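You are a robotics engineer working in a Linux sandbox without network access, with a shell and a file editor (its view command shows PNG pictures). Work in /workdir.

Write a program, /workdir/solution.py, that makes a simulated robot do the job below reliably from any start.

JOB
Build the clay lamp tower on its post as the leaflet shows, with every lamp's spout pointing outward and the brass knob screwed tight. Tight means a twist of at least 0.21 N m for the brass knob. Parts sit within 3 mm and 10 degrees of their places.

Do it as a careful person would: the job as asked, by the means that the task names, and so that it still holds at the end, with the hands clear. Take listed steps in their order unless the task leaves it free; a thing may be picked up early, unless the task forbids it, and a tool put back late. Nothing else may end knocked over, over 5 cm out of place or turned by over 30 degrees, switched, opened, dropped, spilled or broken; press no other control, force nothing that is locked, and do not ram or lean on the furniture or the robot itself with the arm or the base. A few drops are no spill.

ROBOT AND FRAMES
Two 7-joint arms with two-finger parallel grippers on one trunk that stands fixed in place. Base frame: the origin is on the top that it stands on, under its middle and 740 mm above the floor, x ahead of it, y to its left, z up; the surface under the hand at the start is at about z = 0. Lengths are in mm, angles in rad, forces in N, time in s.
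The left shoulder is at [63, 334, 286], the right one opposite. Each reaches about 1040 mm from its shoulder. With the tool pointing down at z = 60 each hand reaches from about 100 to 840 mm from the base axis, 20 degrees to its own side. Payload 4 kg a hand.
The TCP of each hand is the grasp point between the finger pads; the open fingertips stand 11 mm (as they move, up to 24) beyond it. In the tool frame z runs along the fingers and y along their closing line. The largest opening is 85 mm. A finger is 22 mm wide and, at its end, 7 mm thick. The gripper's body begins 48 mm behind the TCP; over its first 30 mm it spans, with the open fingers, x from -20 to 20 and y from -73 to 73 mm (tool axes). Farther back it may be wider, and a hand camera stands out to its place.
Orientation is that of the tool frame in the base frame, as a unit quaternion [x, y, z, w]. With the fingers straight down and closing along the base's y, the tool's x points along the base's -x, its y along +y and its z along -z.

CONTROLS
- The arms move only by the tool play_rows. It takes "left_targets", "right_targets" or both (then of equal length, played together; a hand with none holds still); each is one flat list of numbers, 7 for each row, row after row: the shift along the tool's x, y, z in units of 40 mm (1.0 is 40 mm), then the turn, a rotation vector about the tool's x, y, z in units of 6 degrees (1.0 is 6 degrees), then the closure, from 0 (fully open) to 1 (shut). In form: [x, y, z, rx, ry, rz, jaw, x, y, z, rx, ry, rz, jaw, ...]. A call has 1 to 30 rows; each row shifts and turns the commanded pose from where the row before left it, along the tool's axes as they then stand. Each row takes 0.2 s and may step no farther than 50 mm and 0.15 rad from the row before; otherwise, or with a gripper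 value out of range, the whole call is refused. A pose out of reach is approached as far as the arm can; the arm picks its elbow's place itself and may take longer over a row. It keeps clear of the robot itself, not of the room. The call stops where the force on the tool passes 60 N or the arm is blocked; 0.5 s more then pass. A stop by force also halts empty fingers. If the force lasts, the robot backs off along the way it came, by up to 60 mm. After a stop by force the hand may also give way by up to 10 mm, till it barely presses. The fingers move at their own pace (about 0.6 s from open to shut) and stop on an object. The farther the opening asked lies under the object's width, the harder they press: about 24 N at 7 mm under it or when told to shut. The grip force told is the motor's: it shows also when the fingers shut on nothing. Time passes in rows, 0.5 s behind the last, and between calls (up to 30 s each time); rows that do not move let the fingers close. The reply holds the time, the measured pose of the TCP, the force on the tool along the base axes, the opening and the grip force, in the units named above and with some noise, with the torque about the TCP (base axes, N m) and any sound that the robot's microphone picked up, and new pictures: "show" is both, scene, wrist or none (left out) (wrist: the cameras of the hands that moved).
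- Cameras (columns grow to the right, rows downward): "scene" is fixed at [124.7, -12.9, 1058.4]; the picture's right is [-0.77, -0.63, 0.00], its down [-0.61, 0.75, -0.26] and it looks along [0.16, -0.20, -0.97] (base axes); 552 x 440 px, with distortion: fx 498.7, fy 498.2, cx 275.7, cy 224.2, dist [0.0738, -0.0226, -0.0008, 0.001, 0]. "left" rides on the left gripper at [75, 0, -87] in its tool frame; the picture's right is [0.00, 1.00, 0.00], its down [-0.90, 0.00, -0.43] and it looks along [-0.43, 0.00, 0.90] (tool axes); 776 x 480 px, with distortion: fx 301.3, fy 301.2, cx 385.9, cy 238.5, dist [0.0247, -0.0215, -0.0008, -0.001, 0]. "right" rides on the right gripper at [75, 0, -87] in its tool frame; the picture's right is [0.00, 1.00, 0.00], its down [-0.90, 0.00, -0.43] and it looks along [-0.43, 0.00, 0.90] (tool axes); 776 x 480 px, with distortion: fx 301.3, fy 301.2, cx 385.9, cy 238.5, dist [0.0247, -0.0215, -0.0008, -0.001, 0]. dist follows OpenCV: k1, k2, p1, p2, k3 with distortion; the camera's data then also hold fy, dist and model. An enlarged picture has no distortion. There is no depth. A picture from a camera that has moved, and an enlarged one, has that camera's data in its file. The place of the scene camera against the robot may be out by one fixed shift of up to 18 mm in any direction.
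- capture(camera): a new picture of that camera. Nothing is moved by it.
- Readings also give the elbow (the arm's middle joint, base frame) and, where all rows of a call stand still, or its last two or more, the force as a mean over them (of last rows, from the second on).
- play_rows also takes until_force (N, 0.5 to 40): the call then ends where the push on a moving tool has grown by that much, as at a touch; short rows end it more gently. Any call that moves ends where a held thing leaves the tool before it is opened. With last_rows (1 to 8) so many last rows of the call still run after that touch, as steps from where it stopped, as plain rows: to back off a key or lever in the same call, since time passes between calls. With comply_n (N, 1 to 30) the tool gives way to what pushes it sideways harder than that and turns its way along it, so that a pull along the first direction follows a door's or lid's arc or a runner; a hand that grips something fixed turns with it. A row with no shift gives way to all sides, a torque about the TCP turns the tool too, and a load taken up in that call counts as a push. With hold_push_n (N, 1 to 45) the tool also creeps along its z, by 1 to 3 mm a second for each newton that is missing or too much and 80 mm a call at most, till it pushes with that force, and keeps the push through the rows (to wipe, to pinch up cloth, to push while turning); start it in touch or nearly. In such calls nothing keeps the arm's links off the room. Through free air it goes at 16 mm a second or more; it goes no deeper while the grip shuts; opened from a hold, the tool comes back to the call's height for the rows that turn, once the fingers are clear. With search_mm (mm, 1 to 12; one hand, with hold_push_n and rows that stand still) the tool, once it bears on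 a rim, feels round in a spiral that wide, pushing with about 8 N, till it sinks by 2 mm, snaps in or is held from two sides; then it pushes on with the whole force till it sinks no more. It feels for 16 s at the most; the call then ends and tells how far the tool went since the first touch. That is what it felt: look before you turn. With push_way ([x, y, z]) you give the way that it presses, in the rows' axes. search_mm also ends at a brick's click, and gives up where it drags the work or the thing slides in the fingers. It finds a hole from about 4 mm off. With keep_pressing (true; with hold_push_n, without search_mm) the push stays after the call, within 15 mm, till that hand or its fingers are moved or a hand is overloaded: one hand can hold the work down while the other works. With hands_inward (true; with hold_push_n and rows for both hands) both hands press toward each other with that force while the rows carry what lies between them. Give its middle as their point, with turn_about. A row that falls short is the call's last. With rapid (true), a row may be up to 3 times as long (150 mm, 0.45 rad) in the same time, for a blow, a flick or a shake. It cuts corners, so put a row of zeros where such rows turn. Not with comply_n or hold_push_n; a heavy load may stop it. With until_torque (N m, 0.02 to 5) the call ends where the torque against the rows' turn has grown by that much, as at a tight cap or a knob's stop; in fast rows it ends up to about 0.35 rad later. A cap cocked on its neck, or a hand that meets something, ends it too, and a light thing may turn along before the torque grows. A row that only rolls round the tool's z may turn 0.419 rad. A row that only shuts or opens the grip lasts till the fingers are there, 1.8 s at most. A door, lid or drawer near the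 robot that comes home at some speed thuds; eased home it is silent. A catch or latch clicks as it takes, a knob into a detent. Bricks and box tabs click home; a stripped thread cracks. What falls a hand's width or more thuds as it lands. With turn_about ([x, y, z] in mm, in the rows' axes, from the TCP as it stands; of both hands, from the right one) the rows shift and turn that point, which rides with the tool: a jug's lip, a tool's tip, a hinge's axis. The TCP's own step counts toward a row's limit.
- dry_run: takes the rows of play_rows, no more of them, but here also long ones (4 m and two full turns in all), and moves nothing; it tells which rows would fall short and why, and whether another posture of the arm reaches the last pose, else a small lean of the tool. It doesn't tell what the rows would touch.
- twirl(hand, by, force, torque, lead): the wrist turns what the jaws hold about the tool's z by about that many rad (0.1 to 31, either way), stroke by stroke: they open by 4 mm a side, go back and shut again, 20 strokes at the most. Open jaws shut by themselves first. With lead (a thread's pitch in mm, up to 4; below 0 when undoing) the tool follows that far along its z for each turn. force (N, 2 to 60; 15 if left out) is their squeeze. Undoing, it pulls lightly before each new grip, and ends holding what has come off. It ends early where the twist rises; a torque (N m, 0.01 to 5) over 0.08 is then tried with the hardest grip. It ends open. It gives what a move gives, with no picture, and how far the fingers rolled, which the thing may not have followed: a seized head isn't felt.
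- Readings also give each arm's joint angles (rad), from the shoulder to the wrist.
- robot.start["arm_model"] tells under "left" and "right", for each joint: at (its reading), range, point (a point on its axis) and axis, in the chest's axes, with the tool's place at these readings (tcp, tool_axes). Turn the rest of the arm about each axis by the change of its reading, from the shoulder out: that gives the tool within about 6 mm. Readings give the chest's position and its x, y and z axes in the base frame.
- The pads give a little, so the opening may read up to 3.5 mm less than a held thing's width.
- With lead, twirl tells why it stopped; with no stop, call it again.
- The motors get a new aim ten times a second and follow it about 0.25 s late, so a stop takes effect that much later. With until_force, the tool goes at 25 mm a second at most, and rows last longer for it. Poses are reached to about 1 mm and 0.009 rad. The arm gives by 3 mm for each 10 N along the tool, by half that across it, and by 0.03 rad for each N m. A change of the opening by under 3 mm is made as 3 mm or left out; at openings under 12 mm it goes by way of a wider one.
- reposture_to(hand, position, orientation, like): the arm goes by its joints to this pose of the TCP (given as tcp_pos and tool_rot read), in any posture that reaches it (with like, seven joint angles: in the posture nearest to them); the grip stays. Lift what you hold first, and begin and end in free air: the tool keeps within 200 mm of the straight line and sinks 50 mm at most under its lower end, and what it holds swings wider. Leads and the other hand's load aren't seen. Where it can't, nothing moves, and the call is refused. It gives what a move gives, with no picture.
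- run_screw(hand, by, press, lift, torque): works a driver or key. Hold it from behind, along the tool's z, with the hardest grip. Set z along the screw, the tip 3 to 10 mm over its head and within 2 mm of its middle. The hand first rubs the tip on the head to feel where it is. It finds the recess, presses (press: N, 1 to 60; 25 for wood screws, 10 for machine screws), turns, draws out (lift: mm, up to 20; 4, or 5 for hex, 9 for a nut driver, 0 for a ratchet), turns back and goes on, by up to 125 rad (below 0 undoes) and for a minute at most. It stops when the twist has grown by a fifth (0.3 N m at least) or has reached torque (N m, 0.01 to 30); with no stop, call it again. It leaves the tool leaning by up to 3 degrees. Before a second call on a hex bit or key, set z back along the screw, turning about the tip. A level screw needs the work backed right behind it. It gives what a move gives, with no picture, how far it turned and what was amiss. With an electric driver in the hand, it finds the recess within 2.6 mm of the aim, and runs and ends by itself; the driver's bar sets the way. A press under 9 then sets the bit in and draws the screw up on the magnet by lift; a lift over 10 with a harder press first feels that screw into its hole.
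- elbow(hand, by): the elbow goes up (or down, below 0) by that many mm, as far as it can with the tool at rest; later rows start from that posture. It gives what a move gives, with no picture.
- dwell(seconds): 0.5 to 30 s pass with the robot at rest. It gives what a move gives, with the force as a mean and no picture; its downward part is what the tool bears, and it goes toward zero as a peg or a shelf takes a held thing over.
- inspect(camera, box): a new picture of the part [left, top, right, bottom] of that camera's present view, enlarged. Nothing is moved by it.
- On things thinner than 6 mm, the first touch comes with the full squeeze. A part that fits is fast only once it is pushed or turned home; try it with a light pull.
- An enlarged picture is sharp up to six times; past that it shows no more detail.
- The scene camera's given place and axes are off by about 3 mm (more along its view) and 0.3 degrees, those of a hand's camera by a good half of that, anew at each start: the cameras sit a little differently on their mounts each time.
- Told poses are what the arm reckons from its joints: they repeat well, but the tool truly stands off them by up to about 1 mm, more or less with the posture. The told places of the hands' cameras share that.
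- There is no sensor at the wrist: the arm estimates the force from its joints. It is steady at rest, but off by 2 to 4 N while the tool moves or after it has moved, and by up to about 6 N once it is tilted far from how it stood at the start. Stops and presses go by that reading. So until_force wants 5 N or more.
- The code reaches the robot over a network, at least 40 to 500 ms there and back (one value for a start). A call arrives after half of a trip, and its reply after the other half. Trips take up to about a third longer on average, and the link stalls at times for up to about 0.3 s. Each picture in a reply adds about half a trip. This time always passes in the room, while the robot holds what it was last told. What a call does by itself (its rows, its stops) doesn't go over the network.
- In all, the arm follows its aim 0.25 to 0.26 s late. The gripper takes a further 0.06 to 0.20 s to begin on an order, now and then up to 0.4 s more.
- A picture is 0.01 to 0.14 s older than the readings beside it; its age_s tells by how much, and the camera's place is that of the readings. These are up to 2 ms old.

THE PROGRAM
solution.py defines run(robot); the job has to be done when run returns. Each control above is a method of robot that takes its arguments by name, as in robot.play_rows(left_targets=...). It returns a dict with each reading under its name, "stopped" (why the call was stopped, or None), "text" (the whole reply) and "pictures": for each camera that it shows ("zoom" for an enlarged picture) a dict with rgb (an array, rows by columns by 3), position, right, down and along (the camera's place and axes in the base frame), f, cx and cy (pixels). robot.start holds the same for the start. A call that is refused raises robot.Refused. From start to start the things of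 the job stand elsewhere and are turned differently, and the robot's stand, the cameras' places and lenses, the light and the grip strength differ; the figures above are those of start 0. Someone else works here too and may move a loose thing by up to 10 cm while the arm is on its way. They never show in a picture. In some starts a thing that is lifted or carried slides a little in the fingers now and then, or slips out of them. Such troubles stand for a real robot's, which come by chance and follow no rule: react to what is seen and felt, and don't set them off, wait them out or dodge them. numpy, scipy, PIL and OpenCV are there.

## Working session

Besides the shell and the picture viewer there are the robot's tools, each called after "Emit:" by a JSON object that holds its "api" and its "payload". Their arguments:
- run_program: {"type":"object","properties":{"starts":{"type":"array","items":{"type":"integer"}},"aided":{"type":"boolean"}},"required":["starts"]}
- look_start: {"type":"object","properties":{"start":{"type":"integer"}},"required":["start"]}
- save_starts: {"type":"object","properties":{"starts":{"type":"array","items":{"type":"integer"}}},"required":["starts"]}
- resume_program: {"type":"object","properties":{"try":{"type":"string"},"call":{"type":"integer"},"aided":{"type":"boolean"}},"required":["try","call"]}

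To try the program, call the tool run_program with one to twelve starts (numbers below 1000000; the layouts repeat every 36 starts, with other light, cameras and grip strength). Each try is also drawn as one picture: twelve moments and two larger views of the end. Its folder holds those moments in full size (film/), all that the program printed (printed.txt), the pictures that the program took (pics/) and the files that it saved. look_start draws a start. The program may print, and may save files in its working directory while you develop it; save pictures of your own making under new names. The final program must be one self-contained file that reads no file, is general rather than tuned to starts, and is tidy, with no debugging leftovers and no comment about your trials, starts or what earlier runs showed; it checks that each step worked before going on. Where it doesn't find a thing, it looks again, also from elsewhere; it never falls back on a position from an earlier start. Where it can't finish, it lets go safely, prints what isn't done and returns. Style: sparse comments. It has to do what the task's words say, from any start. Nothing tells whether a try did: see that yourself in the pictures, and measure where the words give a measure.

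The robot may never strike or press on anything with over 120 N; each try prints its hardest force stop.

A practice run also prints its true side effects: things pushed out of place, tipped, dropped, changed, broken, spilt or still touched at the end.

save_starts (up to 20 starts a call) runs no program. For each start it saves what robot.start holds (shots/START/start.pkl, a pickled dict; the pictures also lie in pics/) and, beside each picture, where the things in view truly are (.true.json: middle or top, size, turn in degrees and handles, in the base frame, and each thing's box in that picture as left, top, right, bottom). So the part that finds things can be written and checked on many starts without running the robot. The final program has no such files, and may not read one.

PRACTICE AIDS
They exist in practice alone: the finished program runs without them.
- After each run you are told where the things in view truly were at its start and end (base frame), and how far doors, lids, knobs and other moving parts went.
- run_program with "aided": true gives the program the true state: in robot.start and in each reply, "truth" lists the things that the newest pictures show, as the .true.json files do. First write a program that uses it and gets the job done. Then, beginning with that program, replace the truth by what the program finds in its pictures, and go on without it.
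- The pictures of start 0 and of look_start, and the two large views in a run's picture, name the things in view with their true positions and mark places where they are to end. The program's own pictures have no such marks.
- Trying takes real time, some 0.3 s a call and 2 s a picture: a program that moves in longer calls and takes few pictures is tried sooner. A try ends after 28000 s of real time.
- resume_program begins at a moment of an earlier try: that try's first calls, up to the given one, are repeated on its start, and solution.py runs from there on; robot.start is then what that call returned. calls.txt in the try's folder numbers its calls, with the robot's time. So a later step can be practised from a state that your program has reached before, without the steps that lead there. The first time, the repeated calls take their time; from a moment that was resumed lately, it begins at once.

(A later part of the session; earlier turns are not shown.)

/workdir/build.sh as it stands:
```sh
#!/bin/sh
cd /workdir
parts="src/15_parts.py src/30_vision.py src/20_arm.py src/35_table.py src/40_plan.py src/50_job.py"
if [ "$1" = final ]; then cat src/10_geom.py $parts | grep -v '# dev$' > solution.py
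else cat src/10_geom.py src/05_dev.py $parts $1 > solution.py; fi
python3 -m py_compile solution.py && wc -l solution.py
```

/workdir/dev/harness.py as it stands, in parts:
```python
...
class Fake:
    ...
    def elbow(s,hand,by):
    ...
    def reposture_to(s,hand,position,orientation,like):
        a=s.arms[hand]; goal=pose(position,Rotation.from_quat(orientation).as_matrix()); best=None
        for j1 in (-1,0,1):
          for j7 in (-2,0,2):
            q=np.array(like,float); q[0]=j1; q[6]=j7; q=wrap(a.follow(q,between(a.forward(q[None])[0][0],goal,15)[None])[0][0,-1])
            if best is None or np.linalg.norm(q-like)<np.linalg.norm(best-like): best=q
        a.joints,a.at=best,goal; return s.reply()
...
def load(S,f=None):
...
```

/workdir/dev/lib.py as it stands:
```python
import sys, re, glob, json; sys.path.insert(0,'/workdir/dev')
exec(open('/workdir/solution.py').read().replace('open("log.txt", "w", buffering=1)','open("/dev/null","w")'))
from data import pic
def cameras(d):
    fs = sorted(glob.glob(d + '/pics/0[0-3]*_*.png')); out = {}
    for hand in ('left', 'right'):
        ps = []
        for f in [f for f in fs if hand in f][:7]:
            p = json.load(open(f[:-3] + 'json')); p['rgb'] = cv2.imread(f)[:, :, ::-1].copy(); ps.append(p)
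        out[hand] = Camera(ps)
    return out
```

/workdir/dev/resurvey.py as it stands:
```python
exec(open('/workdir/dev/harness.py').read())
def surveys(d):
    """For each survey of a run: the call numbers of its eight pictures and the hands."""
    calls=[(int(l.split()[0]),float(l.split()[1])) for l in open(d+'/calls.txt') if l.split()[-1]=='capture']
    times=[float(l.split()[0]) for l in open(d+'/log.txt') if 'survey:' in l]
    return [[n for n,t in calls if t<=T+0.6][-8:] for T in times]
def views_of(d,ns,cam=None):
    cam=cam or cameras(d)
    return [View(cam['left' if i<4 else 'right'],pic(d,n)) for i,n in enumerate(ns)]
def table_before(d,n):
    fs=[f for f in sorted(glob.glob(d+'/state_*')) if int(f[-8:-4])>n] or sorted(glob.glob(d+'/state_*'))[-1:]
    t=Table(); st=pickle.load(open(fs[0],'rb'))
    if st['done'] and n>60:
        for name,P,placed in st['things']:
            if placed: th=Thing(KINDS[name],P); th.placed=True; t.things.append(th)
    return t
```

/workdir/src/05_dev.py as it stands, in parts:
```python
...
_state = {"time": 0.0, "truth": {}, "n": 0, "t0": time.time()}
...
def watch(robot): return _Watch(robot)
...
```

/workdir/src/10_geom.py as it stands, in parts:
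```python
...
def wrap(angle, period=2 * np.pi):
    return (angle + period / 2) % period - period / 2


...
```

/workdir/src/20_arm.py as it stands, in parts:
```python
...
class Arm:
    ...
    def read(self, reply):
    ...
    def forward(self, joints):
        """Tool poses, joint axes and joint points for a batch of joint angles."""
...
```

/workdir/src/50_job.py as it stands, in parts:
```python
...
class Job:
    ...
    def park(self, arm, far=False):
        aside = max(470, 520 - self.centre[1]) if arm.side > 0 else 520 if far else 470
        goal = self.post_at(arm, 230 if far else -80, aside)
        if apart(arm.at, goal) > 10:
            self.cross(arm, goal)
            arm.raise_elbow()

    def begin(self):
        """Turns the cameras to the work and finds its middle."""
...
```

```bash
cd /workdir && sed -n 291,540p src/50_job.py; cat /tmp/t.py
```

```text
        arm.go(shifted(goal, UP * 45), 15)
        if not arm.move(goal, 5, until_force=GUARD) and arm.at[2, 3] > goal[2, 3] + 2:
            self.table.mishaps.append(goal)
            raise Trouble(f"the fingers met something on the way to the {what}")

    def approach(self, thing):
        """Brings the open fingers over the part, and plans anew if it proves to be turned another way."""
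        for _ in range(3):
            plan = self.choose(thing)
            arm, goal = plan.arm, thing.pose @ plan.grip
            note("plan", thing.kind.name, arm.hand, "cost %.1f" % plan.cost, "direct" if plan.direct else "SHIFT w%d" % plan.width, describe(thing, plan.grip))  # dev
            self.take_over(arm)
            self.table.mishaps.append(goal)
            arm.set_jaw(plan.width + PLAY)
            arm.go(plan.path)
            arm.go(shifted(goal, UP * STAND_OFF), 30)
            frame = self.confirm(arm, thing)[1]
            if turned(frame, thing.pose) < ASKEW:
                return plan
            thing.pose = frame
            self.table.mishaps.pop()
        raise Trouble(f"the way in which the {thing.kind.name} is turned was not made out")

    def fetch(self, thing, plan):
        """Grips and lifts the part. Until that has worked, the grip stands listed as a mishap."""
        kind, arm, goal = thing.kind, plan.arm, thing.pose @ plan.grip
        self.descend(arm, goal, kind.name)
        view, thing.pose = self.confirm(arm, thing)
        arm.imprint, arm.origin = Imprint(view, thing, arm.at), thing.pose
        imprinted(arm, view, thing)  # dev
        arm.set_jaw(kind.width - 8)
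        note("   gripped", arm.opening, arm.squeeze, arm.at[:3, 3] - goal[:3, 3], arm.force)  # dev
        if not kind.width - 5 < arm.opening < max(plan.width, kind.width) + 5 or arm.squeeze < 5:
            raise Trouble(f"the fingers missed the {kind.name}")
        arm.held, arm.grip, centre = thing, np.linalg.inv(arm.at) @ thing.pose, np.mean(kind.band) * UP[None]
        arm.grip[1, 3] += (apply(np.linalg.inv(plan.grip), centre) - apply(arm.grip, centre))[0, 1]
        arm.trail = [arm.at]
        arm.lift()
        self.table.mishaps.pop()

    def aim_for(self, arm, targets, cost=0.0):
        """Carries the part over the best of the targets and tells which that is; with no way there, back over where it lay."""
        def plan():
            return plan_reach(arm, self.room(arm), targets @ np.linalg.inv(arm.grip), max(arm.held.kind.width, arm.opening), cost)

        found = plan() or arm.raise_elbow() or plan() or arm.retrace() or plan()
        if found:
            arm.go(found[1])
            return found[0]

    def release(self, arm):
        arm.set_jaw(max(arm.held.kind.width, round(arm.opening)) + PLAY)
        arm.held = None
        arm.lift()

    def lower(self, arm, target, entry, press, searches=0):
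        """Lowers the part to the target, whose mouth lies `entry` higher; tells by how much it stopped short."""
        goal = target @ np.linalg.inv(arm.grip)
        for height, step in ((entry + 30, 30), (entry + 14, 8), (entry + 6, 4)):
            if arm.at[2, 3] > goal[2, 3] + height:
                arm.go(shifted(goal, UP * height), step)
        note("   over the mouth", arm.at[:3, 3] - goal[:3, 3], np.degrees(turn_of(arm.at[:3, :3] @ goal[:3, :3].T)), arm.force)  # dev
        for search in range(searches + 1):
            if search:
                goal = shifted(goal, arm.feel_for_hole() * [1, 1, 0])
                note("   searched", arm.at[:3, 3] - (target @ np.linalg.inv(arm.grip))[:3, 3], arm.force)  # dev
            for height, step in ((entry - 3, 2), (5, 5), (-press, 1.5)):
                if arm.at[2, 3] > goal[2, 3] + height + 1 and not arm.move(shifted(goal, UP * height), step, until_force=GUARD):
                    break
            note("   lowered", arm.at[:3, 3] - goal[:3, 3], np.degrees(turn_of(arm.at[:3, :3] @ goal[:3, :3].T)), arm.force, arm.opening)  # dev
            short = arm.at[2, 3] - goal[2, 3]
            if short < SEATED or short > entry + 4 or not arm.holds():
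                break
        return short

    def deliver(self, arm):
        """Puts the held part in its place and lets go; tells whether it came to that."""
        thing, kind = arm.held, arm.held.kind
        for attempt in range(3):
            if self.aim_for(arm, self.seats(kind)) is None:
                return False
            self.measure_tower(arm, 1 if kind in LAMPS else 2)
            for _ in range(3):
                index, before = self.aim_for(arm, self.seats(kind)), thing.pose
                if index is None or not self.follow(arm):
                    return False
                if abs(tilt(thing.pose) - tilt(before)) < rad(3):
                    break
            seat = self.seats(kind)[index]
            entry = PEG if kind in LAMPS else STUD_TIP - kind.plain(seat)[2, 3]
            short = self.lower(arm, seat, entry, 0 if kind in (*LAMPS, KNOB) else 3, kind not in LAMPS)
            if not arm.holds() and short > entry - 8:
                raise Trouble(f"the {kind.name} left the fingers")
            if short < SEATED or not arm.holds():
                self.release(arm)
                thing.pose = kind.plain(seat)
                return True
            arm.rise(HOVER)
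        return False

    def set_down(self, arm):
        """Puts the held part on a free spot, upright if it can, or else back where it lay."""
        thing = arm.held
        self.follow(arm)
        tools, cost = (part[0] for part in ways_down(thing.kind, np.linalg.inv(arm.grip)[None], arm.opening))
        rests, cost = pose(axes=spin(AZIMUTHS))[:, None] @ tools @ arm.grip, np.tile(cost, len(AZIMUTHS))
        spots = np.reshape(list(self.free_spots(thing, arm.origin)), (-1, 3))
        rests = np.reshape([shifted(rests, spot) for spot in spots], (-1, 4, 4))
        cost = (cost + 0.4 * np.arange(len(spots))[:, None]).ravel()
        index = self.aim_for(arm, rests, cost)
        target = arm.origin if index is None else rests[index]
        if index is None:
            self.table.mishaps.append(target @ np.linalg.inv(arm.grip))
        note("   set down at", target[:3, 3], "tilt %.0f" % np.degrees(tilt(target)))  # dev
        self.follow(arm)
        self.lower(arm, target, 8, 1)
        self.release(arm)
        thing.pose = thing.kind.plain(target)

    def recover(self):
        """Sets down what is still held and takes the hands up."""
        for arm in self.arms:
            arm.read(self.robot.dwell(seconds=0.5))
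            if arm.holds():
                arm.rise(HOVER)
                self.set_down(arm)
            arm.held = None
            if arm.at[2, 3] < HOVER - 3:
                arm.set_jaw(min(max(arm.jaw, arm.opening + PLAY), FULL_OPENING))
                arm.rise(HOVER)

    def close_in(self, thing, grips):
        """Puts the open fingers round a part that is on the post."""
        goals = lambda: pose([*self.post.pose[:2, 3], thing.pose[2, 3]]) @ grips
        arm, _ = self.reach(goals(), thing.kind.width, thing)
        self.measure_tower(arm, 2)
        arm, index = self.reach(goals(), thing.kind.width, thing)
        self.descend(arm, goals()[index], thing.kind.name)
        return arm

    def feel_for_bead(self, kind):
        """A bead that has fallen onto the post does not show against the clay; the fingers can tell."""
        bead, (grips, cost) = Thing(kind, self.seats(kind)[0]), grips_of(kind)
        arm = self.close_in(bead, grips[cost < 0.5])
        arm.held, arm.grip = bead, np.linalg.inv(arm.at) @ bead.pose
        arm.set_jaw(kind.width - 8)
        found = arm.holds()
        self.release(arm)
        if found:
            bead.pose = self.seats(kind)[0]
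            self.table.things.append(bead)
        return found and self.accept(bead)

    def add(self, attempt):
        """Builds in the next part; of several alike that have not been tried, the one that lies worst goes first."""
        kind = self.todo()[0]
        loose = [thing for thing in self.table.all(kind) if not thing.placed]
        if not loose:
            if kind.flip is not None and attempt and self.feel_for_bead(kind):
                return
            raise Trouble(f"no {kind.name} was found")
        tries = lambda thing: sum(np.linalg.norm(thing.middle - point) < 20 for point in self.tried)
        thing = min(loose, key=lambda thing: 10 * tries(thing) - tilt(thing.pose) - 4 * (thing.middle[2] > 45))
        self.tried.append(thing.middle)
        for _ in range(5):
            if kind in TIERS:
                self.measure_post()
            self.examine(thing)
            if self.accept(thing):
                return
            plan = self.approach(thing)
            self.fetch(thing, plan)
            if not (plan.direct and self.deliver(plan.arm)):
                self.set_down(plan.arm)
            elif self.verify(plan.arm, thing):
                return
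        raise Trouble(f"the {kind.name} would not go into its place")

    def twirl(self, arm, by, **options):
        reply = arm.read(self.robot.twirl(hand=arm.hand, by=by, force=15, lead=np.sign(by) * PITCH, **options))
        note("   twirl", reply["stopped"], arm.at[:3, 3] - self.post.pose[:3, 3], arm.opening, arm.force, reply.get("fingers rolled"))  # dev
        arm.aim, arm.jaw = arm.at, None
        return "torque" in (reply["stopped"] or "")

    def tighten(self, attempt):
        """Screws the knob down until the twist is there, and looks whether it has come down onto the tier."""
        knob, home = self.table.all(KNOB)[0], self.stack - KNOB.height
        knob.pose[2, 3] = home
        arm = self.close_in(knob, pose(UP * (8 + fingertip(KNOB.width)), tool_axes(AZIMUTHS)))
        if attempt and self.jammed:
            self.twirl(arm, -2 * np.pi)
        tight = any(self.twirl(arm, 31, torque=TWIST) for _ in range(5))
        arm.set_jaw(KNOB.width + PLAY)
        arm.lift()
        views = self.study(arm, knob, 2)
        frame, misfit, seen = best_of(*fit(KNOB, knob.pose, self.table.sights(knob, views), UPRIGHT))
        check(self, "tight %s" % frame[:3, 3], Thing(KNOB, frame, knob.parts), misfit, seen, views)  # dev
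        self.jammed = tight and misfit < 1.2 and frame[2, 3] > home + 3.5
        if self.jammed or not tight:
            raise Trouble("the knob did not go down tight")

    def insist(self, step):
        """Does a step; after trouble it tidies up, looks at the whole table again and starts the step anew."""
        for attempt in range(ATTEMPTS):
            try:
                if attempt:
                    self.recover()
                    self.survey((-40, 0, 40)[attempt % 3])
                return step(attempt)
            except (Trouble, self.robot.Refused) as trouble:
                print(f"Trouble: {trouble}")
                note("TROUBLE", trouble)  # dev
                failure = trouble
        raise failure

    def look_round(self, attempt):
        if not attempt:
            self.survey()

    def build(self):
        self.begin()
        self.insist(self.look_round)
        if ONLY_LOOK: return look_only(self)  # dev
        for _ in range(2 * len(STEPS)):
            if not self.todo():
                self.insist(self.tighten)
                self.insist(self.look_round)
                if not self.todo():
                    return
            self.insist(self.add)
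            note("DONE", self.done[-1].kind.name, "real %.0f" % (time.time() - _state["t0"]), "rss", peak())  # dev
        raise Trouble("parts keep coming out of their places")


def run(robot):
    robot = watch(robot)  # dev
    job = Job(robot)
    try:
        job.build()
    except (Trouble, robot.Refused) as trouble:
        left = [kind.name for kind in job.todo()] + ["tightening the knob"]
        print(f"Not finished, as {trouble}. Still to do: {', '.join(left)}.")
    try:
        job.recover()
        job.take_over(None)
    except (Trouble, robot.Refused) as trouble:
        print(f"The hands could not be taken aside: {trouble}.")
exec(open('/workdir/dev/resurvey.py').read())
job=load(28,'runs/019_start28/state_0952.pkl'); th=job.thing
job.examine(th); plan=job.approach(th); job.fetch(th,plan); job.set_down(plan.arm); job.examine(th); job.take_over(None)
print(th.middle,np.degrees(heading(th.pose)),[a.at[:3,3] for a in job.arms],[a.joints for a in job.arms]); o=job.arms[0]; print(o.forward(o.joints[None])[2][0,[1,3,5]])
arm=job.arms[1]; room=job.room(arm,th); targets=job.seats(th.kind); print(targets[:,:3,3],np.degrees(heading(targets)))
shape,(grips,cost)=hand_shape(48),grips_of(th.kind); picks=th.pose@grips; places=targets[:,None,None,None]@grips
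a=cost+slant(picks)+awkward(arm,picks); print('pick',np.isfinite(a).sum()); a[np.isfinite(a)]+=room.crowding(picks[np.isfinite(a)],shape); print(np.isfinite(a).sum())
t=a+slant(places)+awkward(arm,places); print(np.isfinite(t).sum()); t[np.isfinite(t)]+=room.crowding(places[np.isfinite(t)],shape); print(np.isfinite(t).sum())
best=np.argsort(t.min(-1),axis=None)[:160]; index=np.unravel_index(best[np.isfinite(t.min(-1).flat[best])],t.shape[:-1]); index+=(t.argmin(-1)[index],)
there=Routes(arm,arm.joints,arm.at,picks[index[1:]]); onward=Routes(arm,there.joints,picks[index[1:]],places[index])
for i in range(len(index[0])):
    jp,path=onward.places[i],onward.paths[i]; fore=jp[:,[3]]+np.linspace(0,1,8)[:,None]*(jp[:,[5]]-jp[:,[3]])
    print(np.degrees([AZIMUTHS[index[1][i]],LEANS[index[2][i]]]).round(),'%.1f %.1f %.1f'%(t[index][i],there.cost[i],onward.cost[i]),there.clear(i,room,shape),'fore',np.flatnonzero(room.clearance(fore,45)[0]<50).tolist(),'hand',np.flatnonzero(~np.isfinite(room.crowding(path,shape))).tolist())
```

```bash
cd /workdir && export OMP_NUM_THREADS=1 && cat >> /tmp/t.py <<'EOF'
chain=np.array([*o.forward(o.joints[None])[2][0,[1,3,5]],o.at[:3,3]])
pts=[np.linspace(a,b,12) for a,b in zip(chain,chain[1:])]
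for i in range(0,len(index[0]),4):
    jp=onward.places[i]; fore=jp[:,[3]]+np.linspace(0,1,8)[:,None]*(jp[:,[5]]-jp[:,[3]])
    print(i,[np.linalg.norm(fore[:,:,None]-p,axis=-1).min().round() for p in pts], jp[-1,[3,5]].round())
EOF
python3 /tmp/t.py 2>&1 | tail -50; cat dev/harness.py
```

```text
[362.   18.   24.5] 180.0 [array([220., 684., 325.]), array([ 367.6, -187.8,  325.9])] [array([-1.1,  0.2,  0.1,  1.6, -0. ,  1.4,  1.2]), array([ 1.5,  0.1,  1.2,  1.7, -0.1,  1.4, -0.3])]
[[ 55.3 332.5 285.9]
 [ 94.3 403.1 698.9]
 [219.9 684.  634.5]]
[[191.  227.4  70. ]] [168.8]
pick 3400
996
939
255
[225.   0.] 1.0 0.2 0.2 True fore [11, 12, 13, 14, 15, 16, 17, 18, 19, 20, 21] hand []
[210.  18.] 1.1 0.9 0.2 True fore [9, 10, 11, 12, 13, 14, 15, 16, 17, 18, 19, 20, 21] hand []
[225.  18.] 1.3 1.0 0.2 True fore [11, 12, 13, 14, 15, 16, 17, 18, 19, 20, 21] hand []
[210.  35.] 1.8 2.1 0.2 True fore [8, 9, 10, 11, 12, 13, 14, 15, 16, 17, 18, 19, 20, 21] hand [17, 18, 19]
[210.   0.] 1.8 0.2 0.2 True fore [10, 11, 12, 13, 14, 15, 16, 17, 18, 19, 20, 21] hand []
[225.  35.] 2.2 inf 0.5 True fore [11, 12, 13, 14, 15, 16, 17, 18, 19, 20, 21] hand []
[45.  0.] 2.3 0.4 0.6 False fore [0, 1, 2, 3, 4, 5, 6] hand []
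[0. 0.] 2.3 0.4 0.2 True fore [17, 18, 19, 20, 21] hand []
[135.   0.] 2.3 0.3 0.2 False fore [2, 3, 4, 5, 6, 7, 8, 9, 10, 11, 12, 13, 14, 15, 16, 17, 18, 19, 20, 21] hand []
[ 30. -18.] 2.4 0.5 0.6 False fore [0, 1, 2, 12, 13, 14, 15, 16, 17, 18, 19, 20, 21] hand []
[15.  0.] 2.5 0.6 0.2 True fore [19, 20, 21] hand []
[315.   0.] 2.8 0.3 0.2 True fore [16, 17, 18, 19, 20, 21] hand []
[150.   0.] 2.8 0.2 0.2 True fore [4, 5, 6, 7, 8, 9, 10, 11, 12, 13, 14, 15, 16, 17, 18, 19, 20, 21] hand []
[30.  0.] 2.8 0.4 0.6 False fore [0, 1, 2, 3, 4, 5, 6, 7, 8] hand []
[ 45. -18.] 2.9 0.5 0.6 False fore [0, 16, 17, 18, 19, 20, 21] hand []
[345.   0.] 3.9 0.4 0.2 True fore [17, 18, 19, 20, 21] hand [17, 18, 19, 20]
[210.  48.] 3.9 inf 0.6 True fore [7, 8, 9, 10, 11, 12, 13, 14, 15, 16, 17, 18, 19, 20, 21] hand [10, 11, 12, 17, 18, 19]
[330.   0.] 3.9 0.3 0.2 True fore [16, 17, 18, 19, 20, 21] hand [17, 18, 19, 20]
[ 30. -35.] 4.2 2.4 0.2 False fore [10, 11, 12, 13, 14, 15, 16, 17, 18, 19, 20, 21] hand [17, 18, 19]
[ 45. -35.] 4.8 inf inf True fore [9, 10, 11, 12, 13, 14, 15, 16, 17, 18, 19, 20, 21] hand []
0 [np.float64(177.0), np.float64(238.0), np.float64(458.0)] [[ 16.   1. 543.]
 [191. 227. 413.]]
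4 [np.float64(177.0), np.float64(238.0), np.float64(458.0)] [[  8.   4. 537.]
 [191. 227. 413.]]
8 [np.float64(177.0), np.float64(238.0), np.float64(458.0)] [[-32.  22. 497.]
 [191. 227. 413.]]
12 [np.float64(177.0), np.float64(238.0), np.float64(458.0)] [[-24.  18. 507.]
 [191. 227. 413.]]
16 [np.float64(203.0), np.float64(364.0), np.float64(590.0)] [[-113.  -45.  543.]
 [ -33.  151.  310.]]
"""Runs the job's planning on a kinematic stand-in for the robot."""
exec(open('/workdir/dev/lib.py').read())
KINDS={k.name:k for k in (FOOT,POST,*STEPS)}
LOG=[]
def note(*a): LOG.append(' '.join(str(x) for x in a))
dump_state=check=imprinted=lambda *a,**k:None
class Fake:
    class Refused(Exception): pass
    def __init__(s,S):
        s.start=pickle.load(open(f'/workdir/shots/{S}/start.pkl','rb')); s.arms={h:Arm(s,h) for h in ('left','right')}; s.rows=0; s.worst=1e9; s.width=0
    def reply(s):
        r={'stopped':None,'text':''}
        for h,a in s.arms.items():
            r.update({f'{h}_tcp_pos':a.at[:3,3],f'{h}_tool_rot':Rotation.from_matrix(a.at[:3,:3]).as_quat(),f'{h}_joint angles':a.joints,f'{h}_wrist_force':[0,0,0],f'{h}_torque':[0,0,0],f'{h}_opening':a.opening,f'{h}_finger_force':a.squeeze})
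        return r
    def dry_run(s,**k): return {'text':''}
    def dwell(s,**k): return s.reply()
    def play_rows(s,**k):
        for h,a in s.arms.items():
            if h+'_targets' in k:
                P=[a.at]
                for r in np.reshape(k[h+'_targets'],(-1,7)): P.append(P[-1]@pose(r[:3]*40,turn(r[3:6]*rad(6))))
                ang,pl,miss=a.follow(a.joints,np.array(P)[None]); a.joints=ang[0,-1]; a.at=P[-1]; s.rows+=len(P)+2
                if h=='right': s.worst=min(s.worst,pl[0,:,3,1].min())
                over=np.maximum(ang[0]-a.limits[:,1],a.limits[:,0]-ang[0]).max(0)
                if over.max()>0.02 or miss.max()>5: note('LIMIT',h,over.argmax()+1,'%.2f %.0f'%(over.max(),miss.max()))
                o=85*(1-r[6]); w=s.width; a.opening,a.squeeze=(w,25) if abs(o-(w-8))<0.1 else (o,0)
        return s.reply()
    def elbow(s,hand,by):
        a=s.arms[hand]; q=a.joints
        for _ in range(80):
            _,ax,pt=a.forward(q[None]); J=np.concatenate([np.cross(ax[0],a.at[:3,3]-pt[0])/1000,ax[0]],1); n=np.linalg.svd(J.T)[2][-1]
            c=[a.follow(q+d*n,a.at[None,None])[0][0,-1] for d in (0.05,-0.05)]
            z=a.forward(np.array(c+[q]))[2][:,3,2]; i=z.argmax()
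            if i==2 or (c[i]>a.limits[:,1]).any() or (c[i]<a.limits[:,0]).any(): break
            q=c[i]
        a.joints=q; return s.reply()
    def reposture_to(s,hand,position,orientation,like):
        a=s.arms[hand]; goal=pose(position,Rotation.from_quat(orientation).as_matrix()); best=None
        for j1 in (-1,0,1):
          for j7 in (-2,0,2):
            q=np.array(like,float); q[0]=j1; q[6]=j7; q=wrap(a.follow(q,between(a.forward(q[None])[0][0],goal,15)[None])[0][0,-1])
            if best is None or np.linalg.norm(q-like)<np.linalg.norm(best-like): best=q
        a.joints,a.at=best,goal; return s.reply()
def fall(thing,table):
    k,P=thing.kind,thing.kind.plain(thing.pose); t=np.degrees(tilt(P)); mid=apply(P,k.middle)[0]
    new=0 if t<32 else 90 if k not in LAMPS else 50 if t<115 else 180
    if t>0.01:
        R=turn(unit(np.cross(UP,P[:3,2]) if t<179.9 else np.array([1.,0,0]))*rad(new-t))@P[:3,:3]
        if not new: R=spin(heading(R))
        P=pose(mid-R@k.middle[0],R)
    pts=apply(P,k.pieces.reshape(-1,3)); P[2,3]-=(pts[:,2]-table.level[cells(pts)]).min(); thing.pose=k.plain(P)
class Sim(Job):
    def examine(s,thing):
        s.study(s.look_down(thing.middle,(0,120)),thing,2); s.robot.width=thing.kind.width
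    def study(s,arm,thing,count): return []
    def confirm(s,arm,thing): return None,thing.pose
    def follow(s,arm): return True
    def measure_tower(s,arm,count): pass
    def measure_post(s):
        arm=s.look_down(s.post.middle,(0,)); arm.go(shifted(arm.at,UP*-27)); s.post_heading=heading(s.post.pose)
    def verify(s,arm,thing): return s.accept(thing)
    def set_down(s,arm):
        th=arm.held; Job.set_down(s,arm); fall(th,s.table)
Imprint=lambda *a:None
def load(S,f=None):
    st=pickle.load(open(f or f'/workdir/my/states/{S}.pkl','rb'))
    job=Sim(Fake(S)); t=job.table; t.ground,t.level=(cv2.imdecode(st[k],-1).astype('f4')/10 for k in ('ground','level')); t.wall=st['wall']
    for n,P,placed in st['things']:
        th=Thing(KINDS[n],P); th.placed=placed; t.things.append(th)
    job.centre=st['centre']; job.arms[1].wall=t.wall; job.done=[t.things[i] for i in st['done']]; job.stack=st['stack']; job.post_heading=st['post_heading']
    for a,b,q,P in zip(job.arms,job.robot.arms.values(),st['joints'],st['at']): a.joints=b.joints=q; a.at=a.aim=b.at=P
    job.thing=t.things[st['thing']] if st['thing'] is not None else None
    return job
def build_to(job,n):
    for kind in STEPS[len(job.done):n]:
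        loose=[th for th in job.table.all(kind) if not th.placed]
        th=max(loose,key=lambda th:tilt(th.pose)); th.pose=kind.plain(job.seats(kind)[0]); assert job.accept(th)
```

```bash
cd /workdir && ls runs/019_start28 | head -30; ls runs/019_start28/film | head -20; ls runs/*.png | tail -3
```

```text
calls.txt
film
film.png
log.txt
o_0042_map.jpg
o_0051_examine_shortbead.jpg
o_0060_confirm_shortbead.jpg
o_0063_confirm_shortbead.jpg
o_0075_tower_foot.jpg
o_0078_follow_shortbead.jpg
o_0097_tower_foot.jpg
o_0099_post.jpg
o_0112_examine_widetier.jpg
o_0117_confirm_widetier.jpg
o_0120_confirm_widetier.jpg
o_0132_tower_foot.jpg
o_0135_follow_widetier.jpg
o_0148_verify_widetier.jpg
o_0158_examine_redlamp.jpg
o_0163_confirm_redlamp.jpg
o_0166_confirm_redlamp.jpg
o_0176_tower_widetier.jpg
o_0179_follow_redlamp.jpg
o_0191_verify_redlamp.jpg
o_0202_examine_redlamp.jpg
o_0211_confirm_redlamp.jpg
o_0214_confirm_redlamp.jpg
o_0250_map.jpg
o_0259_examine_redlamp.jpg
o_0267_confirm_redlamp.jpg
00_0s.png
01_59s.png
02_140s.png
03_224s.png
04_434s.png
05_666s.png
06_911s.png
07_1125s.png
08_1542s.png
09_1897s.png
10_2458s.png
11_2647s.pngls: cannot access 'runs/*.png': No such file or directory
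```

View /workdir/runs/019_start28/film.png

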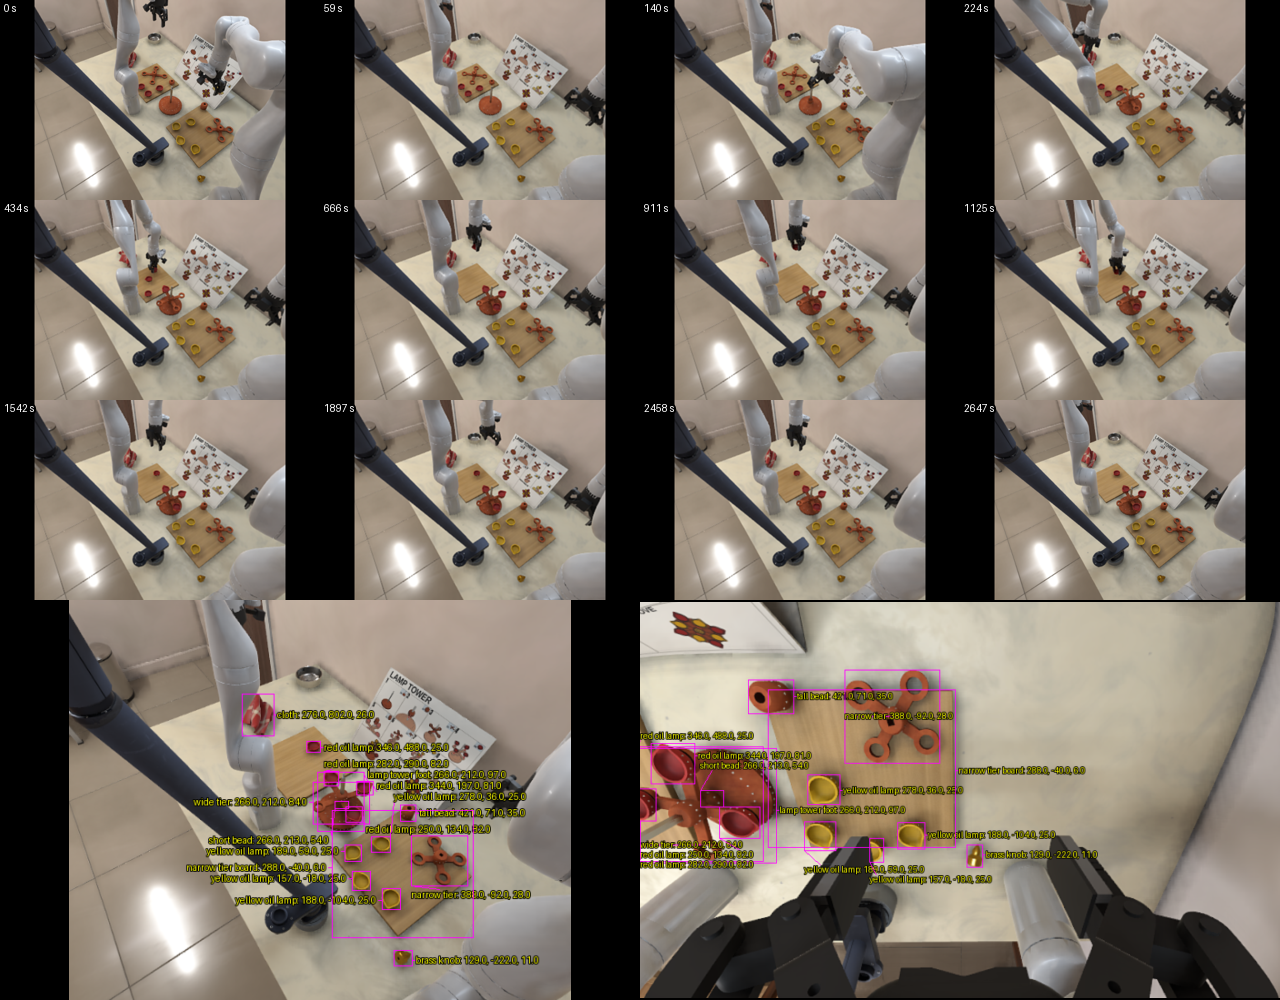

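```bash
cd /workdir && export OMP_NUM_THREADS=1 && cat > /tmp/u.py <<'EOF'
import pickle,glob,numpy as np
np.set_printoptions(precision=2,suppress=True,linewidth=200)
for S in (28,22,20,8,5,15,31,24):
  for d in sorted(glob.glob(f'/workdir/runs/01[5-9]_start{S}'))[-1:]:
    print(d)
    for f in sorted(glob.glob(d+'/state_*.pkl'))[:16:2]:
        s=pickle.load(open(f,'rb')); print('  ',f[-8:-4],*[(a[:3,3].round(),q[:3]) for a,q in zip(s['at'],s['joints'])])
EOF
python3 /tmp/u.py | sed 's/array//g'; grep -n "elbow" runs/019_start28/calls.txt | head -5; python3 - <<'EOF'
import pickle
s=pickle.load(open('/workdir/shots/28/start.pkl','rb')); print(s['arm_model']['right']['range'], s['arm_model']['right']['axis'])
EOF
```

```text
/workdir/runs/019_start28
   0051 (([344., 517., 262.]), ([-0.3 ,  0.02,  0.54])) (([ 368., -188.,  325.]), ([1.06, 0.08, 0.69]))
   0158 (([167., 518., 259.]), ([ 0.51, -0.33,  0.87])) (([ 369., -187.,  324.]), ([1.03, 0.08, 0.67]))
   0259 (([261., 544., 262.]), ([ 1.48, -0.13,  2.57])) (([ 369., -187.,  324.]), ([1.13, 0.08, 0.78]))
   0339 (([236., 352., 262.]), ([2.09, 0.46, 2.3 ])) (([ 369., -187.,  324.]), ([1.13, 0.08, 0.78]))
   0419 (([421., 427., 262.]), ([1.02, 0.7 , 1.73])) (([ 369., -187.,  324.]), ([1.13, 0.08, 0.78]))
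   0495 (([457., 475., 262.]), ([-0.07,  0.12,  0.34])) (([ 369., -187.,  324.]), ([1.13, 0.08, 0.78]))
   0572 (([456., 475., 261.]), ([0.04, 0.13, 0.49])) (([ 369., -187.,  324.]), ([1.13, 0.08, 0.78]))
   0684 (([370., 302., 262.]), ([1.8 , 0.52, 2.01])) (([ 370., -187.,  325.]), ([1.37, 0.1 , 1.05]))
/workdir/runs/018_start22
   0054 (([479.,  76., 263.]), ([0.92, 0.28, 0.48])) (([ 398., -369.,  325.]), ([0.55, 0.08, 0.73]))
   0141 (([397., 299., 262.]), ([-0.13, -0.04, -0.32])) (([ 398., -369.,  325.]), ([0.55, 0.08, 0.73]))
   0224 (([442., 686., 262.]), ([-1.2 ,  0.46, -0.76])) (([ 398., -369.,  325.]), ([0.55, 0.08, 0.73]))
   0310 (([264., 529., 262.]), ([-0.73,  0.09,  0.36])) (([ 398., -369.,  325.]), ([0.55, 0.08, 0.73]))
/workdir/runs/018_start20
   0051 (([319., 520., 325.]), ([0.67, 0.04, 1.38])) (([306., -78., 262.]), ([ 0.23, -0.03, -0.56]))
   0149 (([319., 520., 325.]), ([0.67, 0.04, 1.38])) (([226., -82., 262.]), ([ 1.39, -0.16,  0.55]))
   0228 (([319., 520., 325.]), ([0.67, 0.04, 1.38])) (([241.,  30., 262.]), ([1.1 , 0.09, 0.07]))
   0313 (([319., 520., 325.]), ([0.67, 0.04, 1.38])) (([ 351., -228.,  263.]), ([ 0.63, -0.14,  0.42]))
   0405 (([319., 520., 325.]), ([0.67, 0.04, 1.38])) (([ 388., -314.,  262.]), ([-0.17, -0.07, -0.3 ]))
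   0504 (([317., 520., 326.]), ([ 1.01, -0.12,  1.55])) (([ 192., -674.,  262.]), ([-1.2 ,  0.21,  0.31]))
   0591 (([317., 520., 326.]), ([ 1.01, -0.12,  1.55])) (([ 282., -503.,  262.]), ([-0.39,  0.07,  0.62]))
   0676 (([317., 520., 326.]), ([ 1.01, -0.12,  1.55])) (([ 366., -633.,  259.]), ([ 1.25, -0.43,  1.7 ]))
/workdir/runs/018_start8
   0051 (([326., 272., 260.]), ([ 0.18, -0.2 ,  0.18])) (([ 234., -465.,  326.]), ([-0.49, -0.22,  0.13]))
   0136 (([356., 505., 261.]), ([-0.44, -0.03,  0.26])) (([ 234., -465.,  326.]), ([-0.49, -0.22,  0.13]))
   0230 (([193., 381., 263.]), ([-0.44, -0.28,  0.34])) (([ 234., -465.,  325.]), ([ 0.01, -0.26,  0.49]))
   0325 (([203., 466., 261.]), ([ 0.45, -0.52,  1.1 ])) (([ 236., -464.,  325.]), ([ 0.03, -0.27,  0.51]))
   0425 (([360., 280., 261.]), ([0.15, 0.16, 0.28])) (([ 235., -464.,  326.]), ([-0.62, -0.21,  0.03]))
   0516 (([308.,  70., 262.]), ([ 0.87,  0.12, -0.21])) (([ 235., -464.,  324.]), ([-0.37, -0.23,  0.23]))
   0601 (([ 353., -101.,  262.]), ([ 0.88,  0.36, -0.18])) (([ 235., -464.,  324.]), ([-0.37, -0.23,  0.23]))
   0701 (([220., 520., 324.]), ([-0.28, -0.17,  0.49])) (([ -40., -190.,  262.]), ([ 0.92, -0.08, -1.3 ]))
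/workdir/runs/015_start5
   0052 (([343., 517., 262.]), ([-0.57,  0.02,  0.27])) (([ 384., -228.,  325.]), ([0.91, 0.07, 0.66]))
   0150 (([341., 407., 261.]), ([-0.79,  0.13, -0.27])) (([ 384., -228.,  325.]), ([0.91, 0.07, 0.66]))
   0231 (([209., 551., 262.]), ([-0.74, -0.09, -0.1 ])) (([ 384., -228.,  325.]), ([0.91, 0.07, 0.66]))
   0316 (([270., 160., 262.]), ([ 0.48,  0.12, -0.52])) (([ 384., -228.,  325.]), ([0.91, 0.07, 0.66]))
   0398 (([337.,  26., 262.]), ([-0.05,  0.22, -0.89])) (([ 384., -228.,  325.]), ([0.91, 0.07, 0.66]))
   0513 (([244., 669., 323.]), ([-1.32,  0.21, -0.3 ])) (([ 220., -104.,  262.]), ([1.67, 0.23, 0.78]))
   0597 (([244., 669., 323.]), ([-1.32,  0.21, -0.3 ])) (([295., -52., 262.]), ([ 0.46,  0.36, -0.33]))
   0684 (([244., 669., 323.]), ([-1.32,  0.21, -0.3 ])) (([ 230., -186.,  260.]), ([1.83, 0.06, 1.02]))
/workdir/runs/016_start15
   0051 (([380., 331., 264.]), ([ 0.51, -0.12,  0.64])) (([ 395., -388.,  326.]), ([0.44, 0.08, 0.68]))
   0158 (([236., 242., 262.]), ([2.37, 0.11, 2.36])) (([ 395., -389.,  325.]), ([-0.23,  0.08, -0.05]))
   0241 (([317., 534., 262.]), ([ 1.62, -0.13,  2.58])) (([ 394., -390.,  324.]), ([-0.21,  0.08, -0.03]))
   0325 (([319., 534., 261.]), ([ 1.4 , -0.15,  2.3 ])) (([ 392., -388.,  325.]), ([-0.49,  0.09, -0.34]))
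   0422 (([219., 582., 325.]), ([1.54, 0.04, 2.65])) (([173., -32., 262.]), ([ 1.23, -0.05, -0.19]))
   0517 (([219., 582., 325.]), ([1.54, 0.04, 2.65])) (([201., -64., 262.]), ([1.04, 0.13, 0.26]))
   0601 (([219., 582., 325.]), ([1.54, 0.04, 2.65])) (([264.,  51., 262.]), ([1.18, 0.15, 0.18]))
   0685 (([219., 582., 325.]), ([1.54, 0.04, 2.65])) (([ 193., -148.,  261.]), ([ 0.69, -0.06,  0.13]))
/workdir/runs/016_start31
   0053 (([442., 418., 263.]), ([ 1.61, -0.18,  1.87])) (([ 398., -366.,  326.]), ([0.31, 0.07, 0.45]))
   0156 (([371., 388., 262.]), ([-0.52,  0.11, -0.04])) (([ 399., -366.,  324.]), ([0.24, 0.08, 0.39]))
   0242 (([395., 377., 261.]), ([0.3 , 0.19, 0.22])) (([ 399., -366.,  324.]), ([0.24, 0.08, 0.39]))
   0330 (([491., 278., 262.]), ([0.07, 0.17, 0.07])) (([ 399., -366.,  325.]), ([0.41, 0.07, 0.57]))
   0426 (([282., 586., 324.]), ([-0.62,  0.07,  0.27])) (([ 444., -380.,  261.]), ([0.28, 0.06, 0.56]))
   0513 (([282., 586., 324.]), ([-0.62,  0.07,  0.27])) (([257.,  81., 262.]), ([1.22, 0.2 , 0.1 ]))
   0601 (([282., 586., 324.]), ([-0.62,  0.07,  0.27])) (([ 328., -351.,  262.]), ([ 0.55, -0.17,  0.87]))
   0679 (([282., 586., 324.]), ([-0.62,  0.07,  0.27])) (([319.,  14., 262.]), ([1.33, 0.2 , 0.3 ]))
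/workdir/runs/016_start24
   0052 (([497., 269., 261.]), ([-0.24,  0.2 , -0.41])) (([ 371., -194.,  325.]), ([1.11, 0.08, 0.78]))
   0150 (([152., 627., 262.]), ([-1.29,  0.19,  0.26])) (([ 371., -194.,  325.]), ([1.11, 0.08, 0.78]))
   0238 (([351., 321., 262.]), ([0.37, 0.12, 0.07])) (([ 371., -194.,  325.]), ([1.11, 0.08, 0.78]))
   0316 (([267., 466., 263.]), ([-0.71, -0.23, -0.34])) (([ 371., -194.,  325.]), ([1.11, 0.08, 0.78]))
   0387 (([459., 468., 262.]), ([-0.7 ,  0.15, -0.47])) (([ 371., -194.,  325.]), ([1.11, 0.08, 0.78]))
   0531 (([426.,  25., 262.]), ([-1.73, -0.52, -1.87])) (([ 371., -194.,  325.]), ([1.33, 0.1 , 1.02]))
   0625 (([220., 680., 325.]), ([-1.12,  0.19,  0.03])) (([377., -38., 260.]), ([ 0.5 ,  0.47, -0.12]))
   0709 (([220., 680., 325.]), ([-1.12,  0.19,  0.03])) (([406.,  19., 262.]), ([0.68, 0.39, 0.09]))
9:9 16.2 s elbow
55:55 73.5 s elbow
90:90 135.7 s elbow
103:103 150.7 s elbow
192:192 278.8 s elbow
[[-3.05433, 3.05433], [-2.19911, 2.19911], [-3.05433, 3.05433], [0.03491, 2.53073], [-3.05433, 3.05433], [-2.04204, 2.04204], [-3.05433, 3.05433]] [[0.0, 0.0, 1.0], [-0.7825, 0.6227, 0.0], [-0.2891, -0.3632, -0.8857], [-0.773, 0.6344, -0.0079], [-0.6082, -0.7373, 0.2942], [-0.7715, 0.6363, -0.0001], [-0.0001, 0.0001, 1.0]]
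```

```bash
cd /workdir && export OMP_NUM_THREADS=1 && cat > /tmp/probe.py <<'EOF'


def run(robot):
    robot = watch(robot); job = Job(robot); np.set_printoptions(precision=2)
    job.begin()
    for arm in job.arms:
        for like3 in (0, 1.5, 0, -2.3, 0):
            job.park(arm)
            q = arm.joints.copy(); t = _state["time"]
            like = np.r_[wrap(q[0] - q[2] + like3), q[1], like3, q[3:]]
            try:
                r = arm.read(robot.reposture_to(hand=arm.hand, position=arm.at[:3, 3].tolist(), like=like.tolist(), orientation=Rotation.from_matrix(arm.at[:3, :3]).as_quat().tolist()))
                print(arm.hand, q, "->", arm.joints, arm.at[:3, 3], r["stopped"], _state["time"] - t)
            except robot.Refused as e: print("refused", e)
            if like3:
                arm.read(robot.elbow(hand=arm.hand, by=200)); print("   elbow", arm.joints)
EOF
./build.sh /tmp/probe.py
```

```text
1736 solution.py
```

Emit:
{"api": "run_program", "payload": {"starts": [28]}}

```text
start 28: the program ran to its end; ended at 63 s after 28 calls; force stops 0; side effects: none; picture: runs/020_start28/film.png
truly, at the start (base frame, mm): lamp tower foot middle [266.0, 212.0, 97.0], turned -101.0 degrees; short bead middle [388.0, 355.0, 26.0], turned -90.0 degrees; wide tier middle [333.0, 495.0, 28.0], turned -45.0 degrees; red oil lamp middle [189.0, 359.0, 25.0], turned -75.0 degrees; red oil lamp middle [184.0, 441.0, 25.0], turned -110.0 degrees; red oil lamp middle [279.0, 356.0, 25.0], turned -100.0 degrees; tall bead middle [421.0, 71.0, 35.0], turned -109.0 degrees; narrow tier middle [388.0, -92.0, 28.0], turned -81.0 degrees; yellow oil lamp middle [189.0, 59.0, 25.0], turned -75.0 degrees; yellow oil lamp middle [157.0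, -18.0, 25.0], turned 170.0 degrees; yellow oil lamp middle [188.0, -104.0, 25.0], turned -60.0 degrees; yellow oil lamp middle [278.0, 36.0, 25.0], turned -131.0 degrees; brass knob middle [129.0, -222.0, 11.0], turned 159.0 degrees; narrow tier board middle [288.0, -40.0, 6.0], turned -90.0 degrees; leaflet middle [575.0, 233.0, 133.0], turned -91.0 degrees; wide tier board middle [288.0, 460.0, 6.0], turned -90.0 degrees
truly, at the end (base frame, mm): lamp tower foot middle [266.0, 212.0, 97.0], turned -101.0 degrees; short bead middle [388.0, 355.0, 26.0], turned -90.0 degrees; wide tier middle [333.0, 495.0, 28.0], turned -45.0 degrees; red oil lamp middle [189.0, 359.0, 25.0], turned -75.0 degrees; red oil lamp middle [184.0, 441.0, 25.0], turned -110.0 degrees; red oil lamp middle [137.0, 551.0, 18.0], turned 135.0 degrees; red oil lamp middle [279.0, 356.0, 25.0], turned -100.0 degrees; tall bead middle [421.0, 71.0, 35.0], turned -109.0 degrees; narrow tier middle [388.0, -92.0, 28.0], turned -81.0 degrees; yellow oil lamp middle [189.0, 59.0, 25.0], turned -75.0 degrees; yellow oil lamp middle [157.0, -18.0, 25.0], turned 170.0 degrees; yellow oil lamp middle [188.0, -104.0, 25.0], turned -60.0 degrees; yellow oil lamp middle [278.0, 36.0, 25.0], turned -131.0 degrees; brass knob middle [129.0, -222.0, 11.0], turned 159.0 degrees; cloth middle [276.0, 802.0, 26.0], its own corners [[273.0, 803.0, 1.0], [233.0, 895.0, 10.0], [225.0, 752.0, 16.0], [221.0, 699.0, 1.0]], 20% lying open; narrow tier board middle [288.0, -40.0, 6.0], turned -90.0 degrees
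left [-0.97  0.19  0.23  1.59 -0.04  1.37  1.2 ] -> [-1.13  0.19  0.03  1.58 -0.01  1.36  1.16] [219.9 684.5 324.5] None 1.4000000000000021
left [-1.13  0.19  0.03  1.58 -0.01  1.36  1.16] -> [-0.2   0.4   1.38  1.61 -0.4   1.47  1.61] [219.5 684.4 324.8] None 4.5
   elbow [-0.64  0.21  0.64  1.6  -0.13  1.38  1.3 ]
left [-0.64  0.21  0.64  1.6  -0.13  1.38  1.3 ] -> [-1.15  0.2   0.01  1.58 -0.01  1.37  1.16] [219.8 684.4 325.3] None 2.6000000000000014
refused it found no way there; nothing moved
   elbow [-1.15  0.2   0.01  1.58 -0.01  1.37  1.16]
left [-1.15  0.2   0.01  1.58 -0.01  1.37  1.16] -> [-1.15  0.2   0.01  1.58 -0.01  1.37  1.16] [219.8 684.4 325.2] None 1.0
right [ 0.94  0.07  0.56  1.73 -0.04  1.35 -0.37] -> [ 0.47  0.08  0.04  1.72 -0.    1.35 -0.43] [ 368.2 -187.5  324.9] None 2.5
right [ 0.47  0.08  0.04  1.72 -0.    1.35 -0.43] -> [ 1.57  0.16  1.33  1.74 -0.15  1.36 -0.21] [ 368.2 -187.2  324.3] None 4.299999999999997
   elbow [ 0.89  0.08  0.5   1.73 -0.03  1.35 -0.39]
right [ 0.89  0.08  0.5   1.73 -0.03  1.35 -0.39] -> [ 0.45  0.08  0.02  1.72  0.    1.35 -0.43] [ 368.1 -187.2  324.6] None 2.0
right [ 0.45  0.08  0.02  1.72  0.    1.35 -0.43] -> [-1.84 -0.18 -2.05  1.69 -0.15  1.37 -0.19] [ 368.  -187.1  324.8] None 6.699999999999996
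   elbow [-2.27 -0.11 -2.58  1.7  -0.05  1.35 -0.31]
right [-2.27 -0.11 -2.58  1.7  -0.05  1.35 -0.31] -> [ 0.36  0.09 -0.08  1.71  0.02  1.35 -0.45] [ 368. -187.  325.] None 7.700000000000003
```

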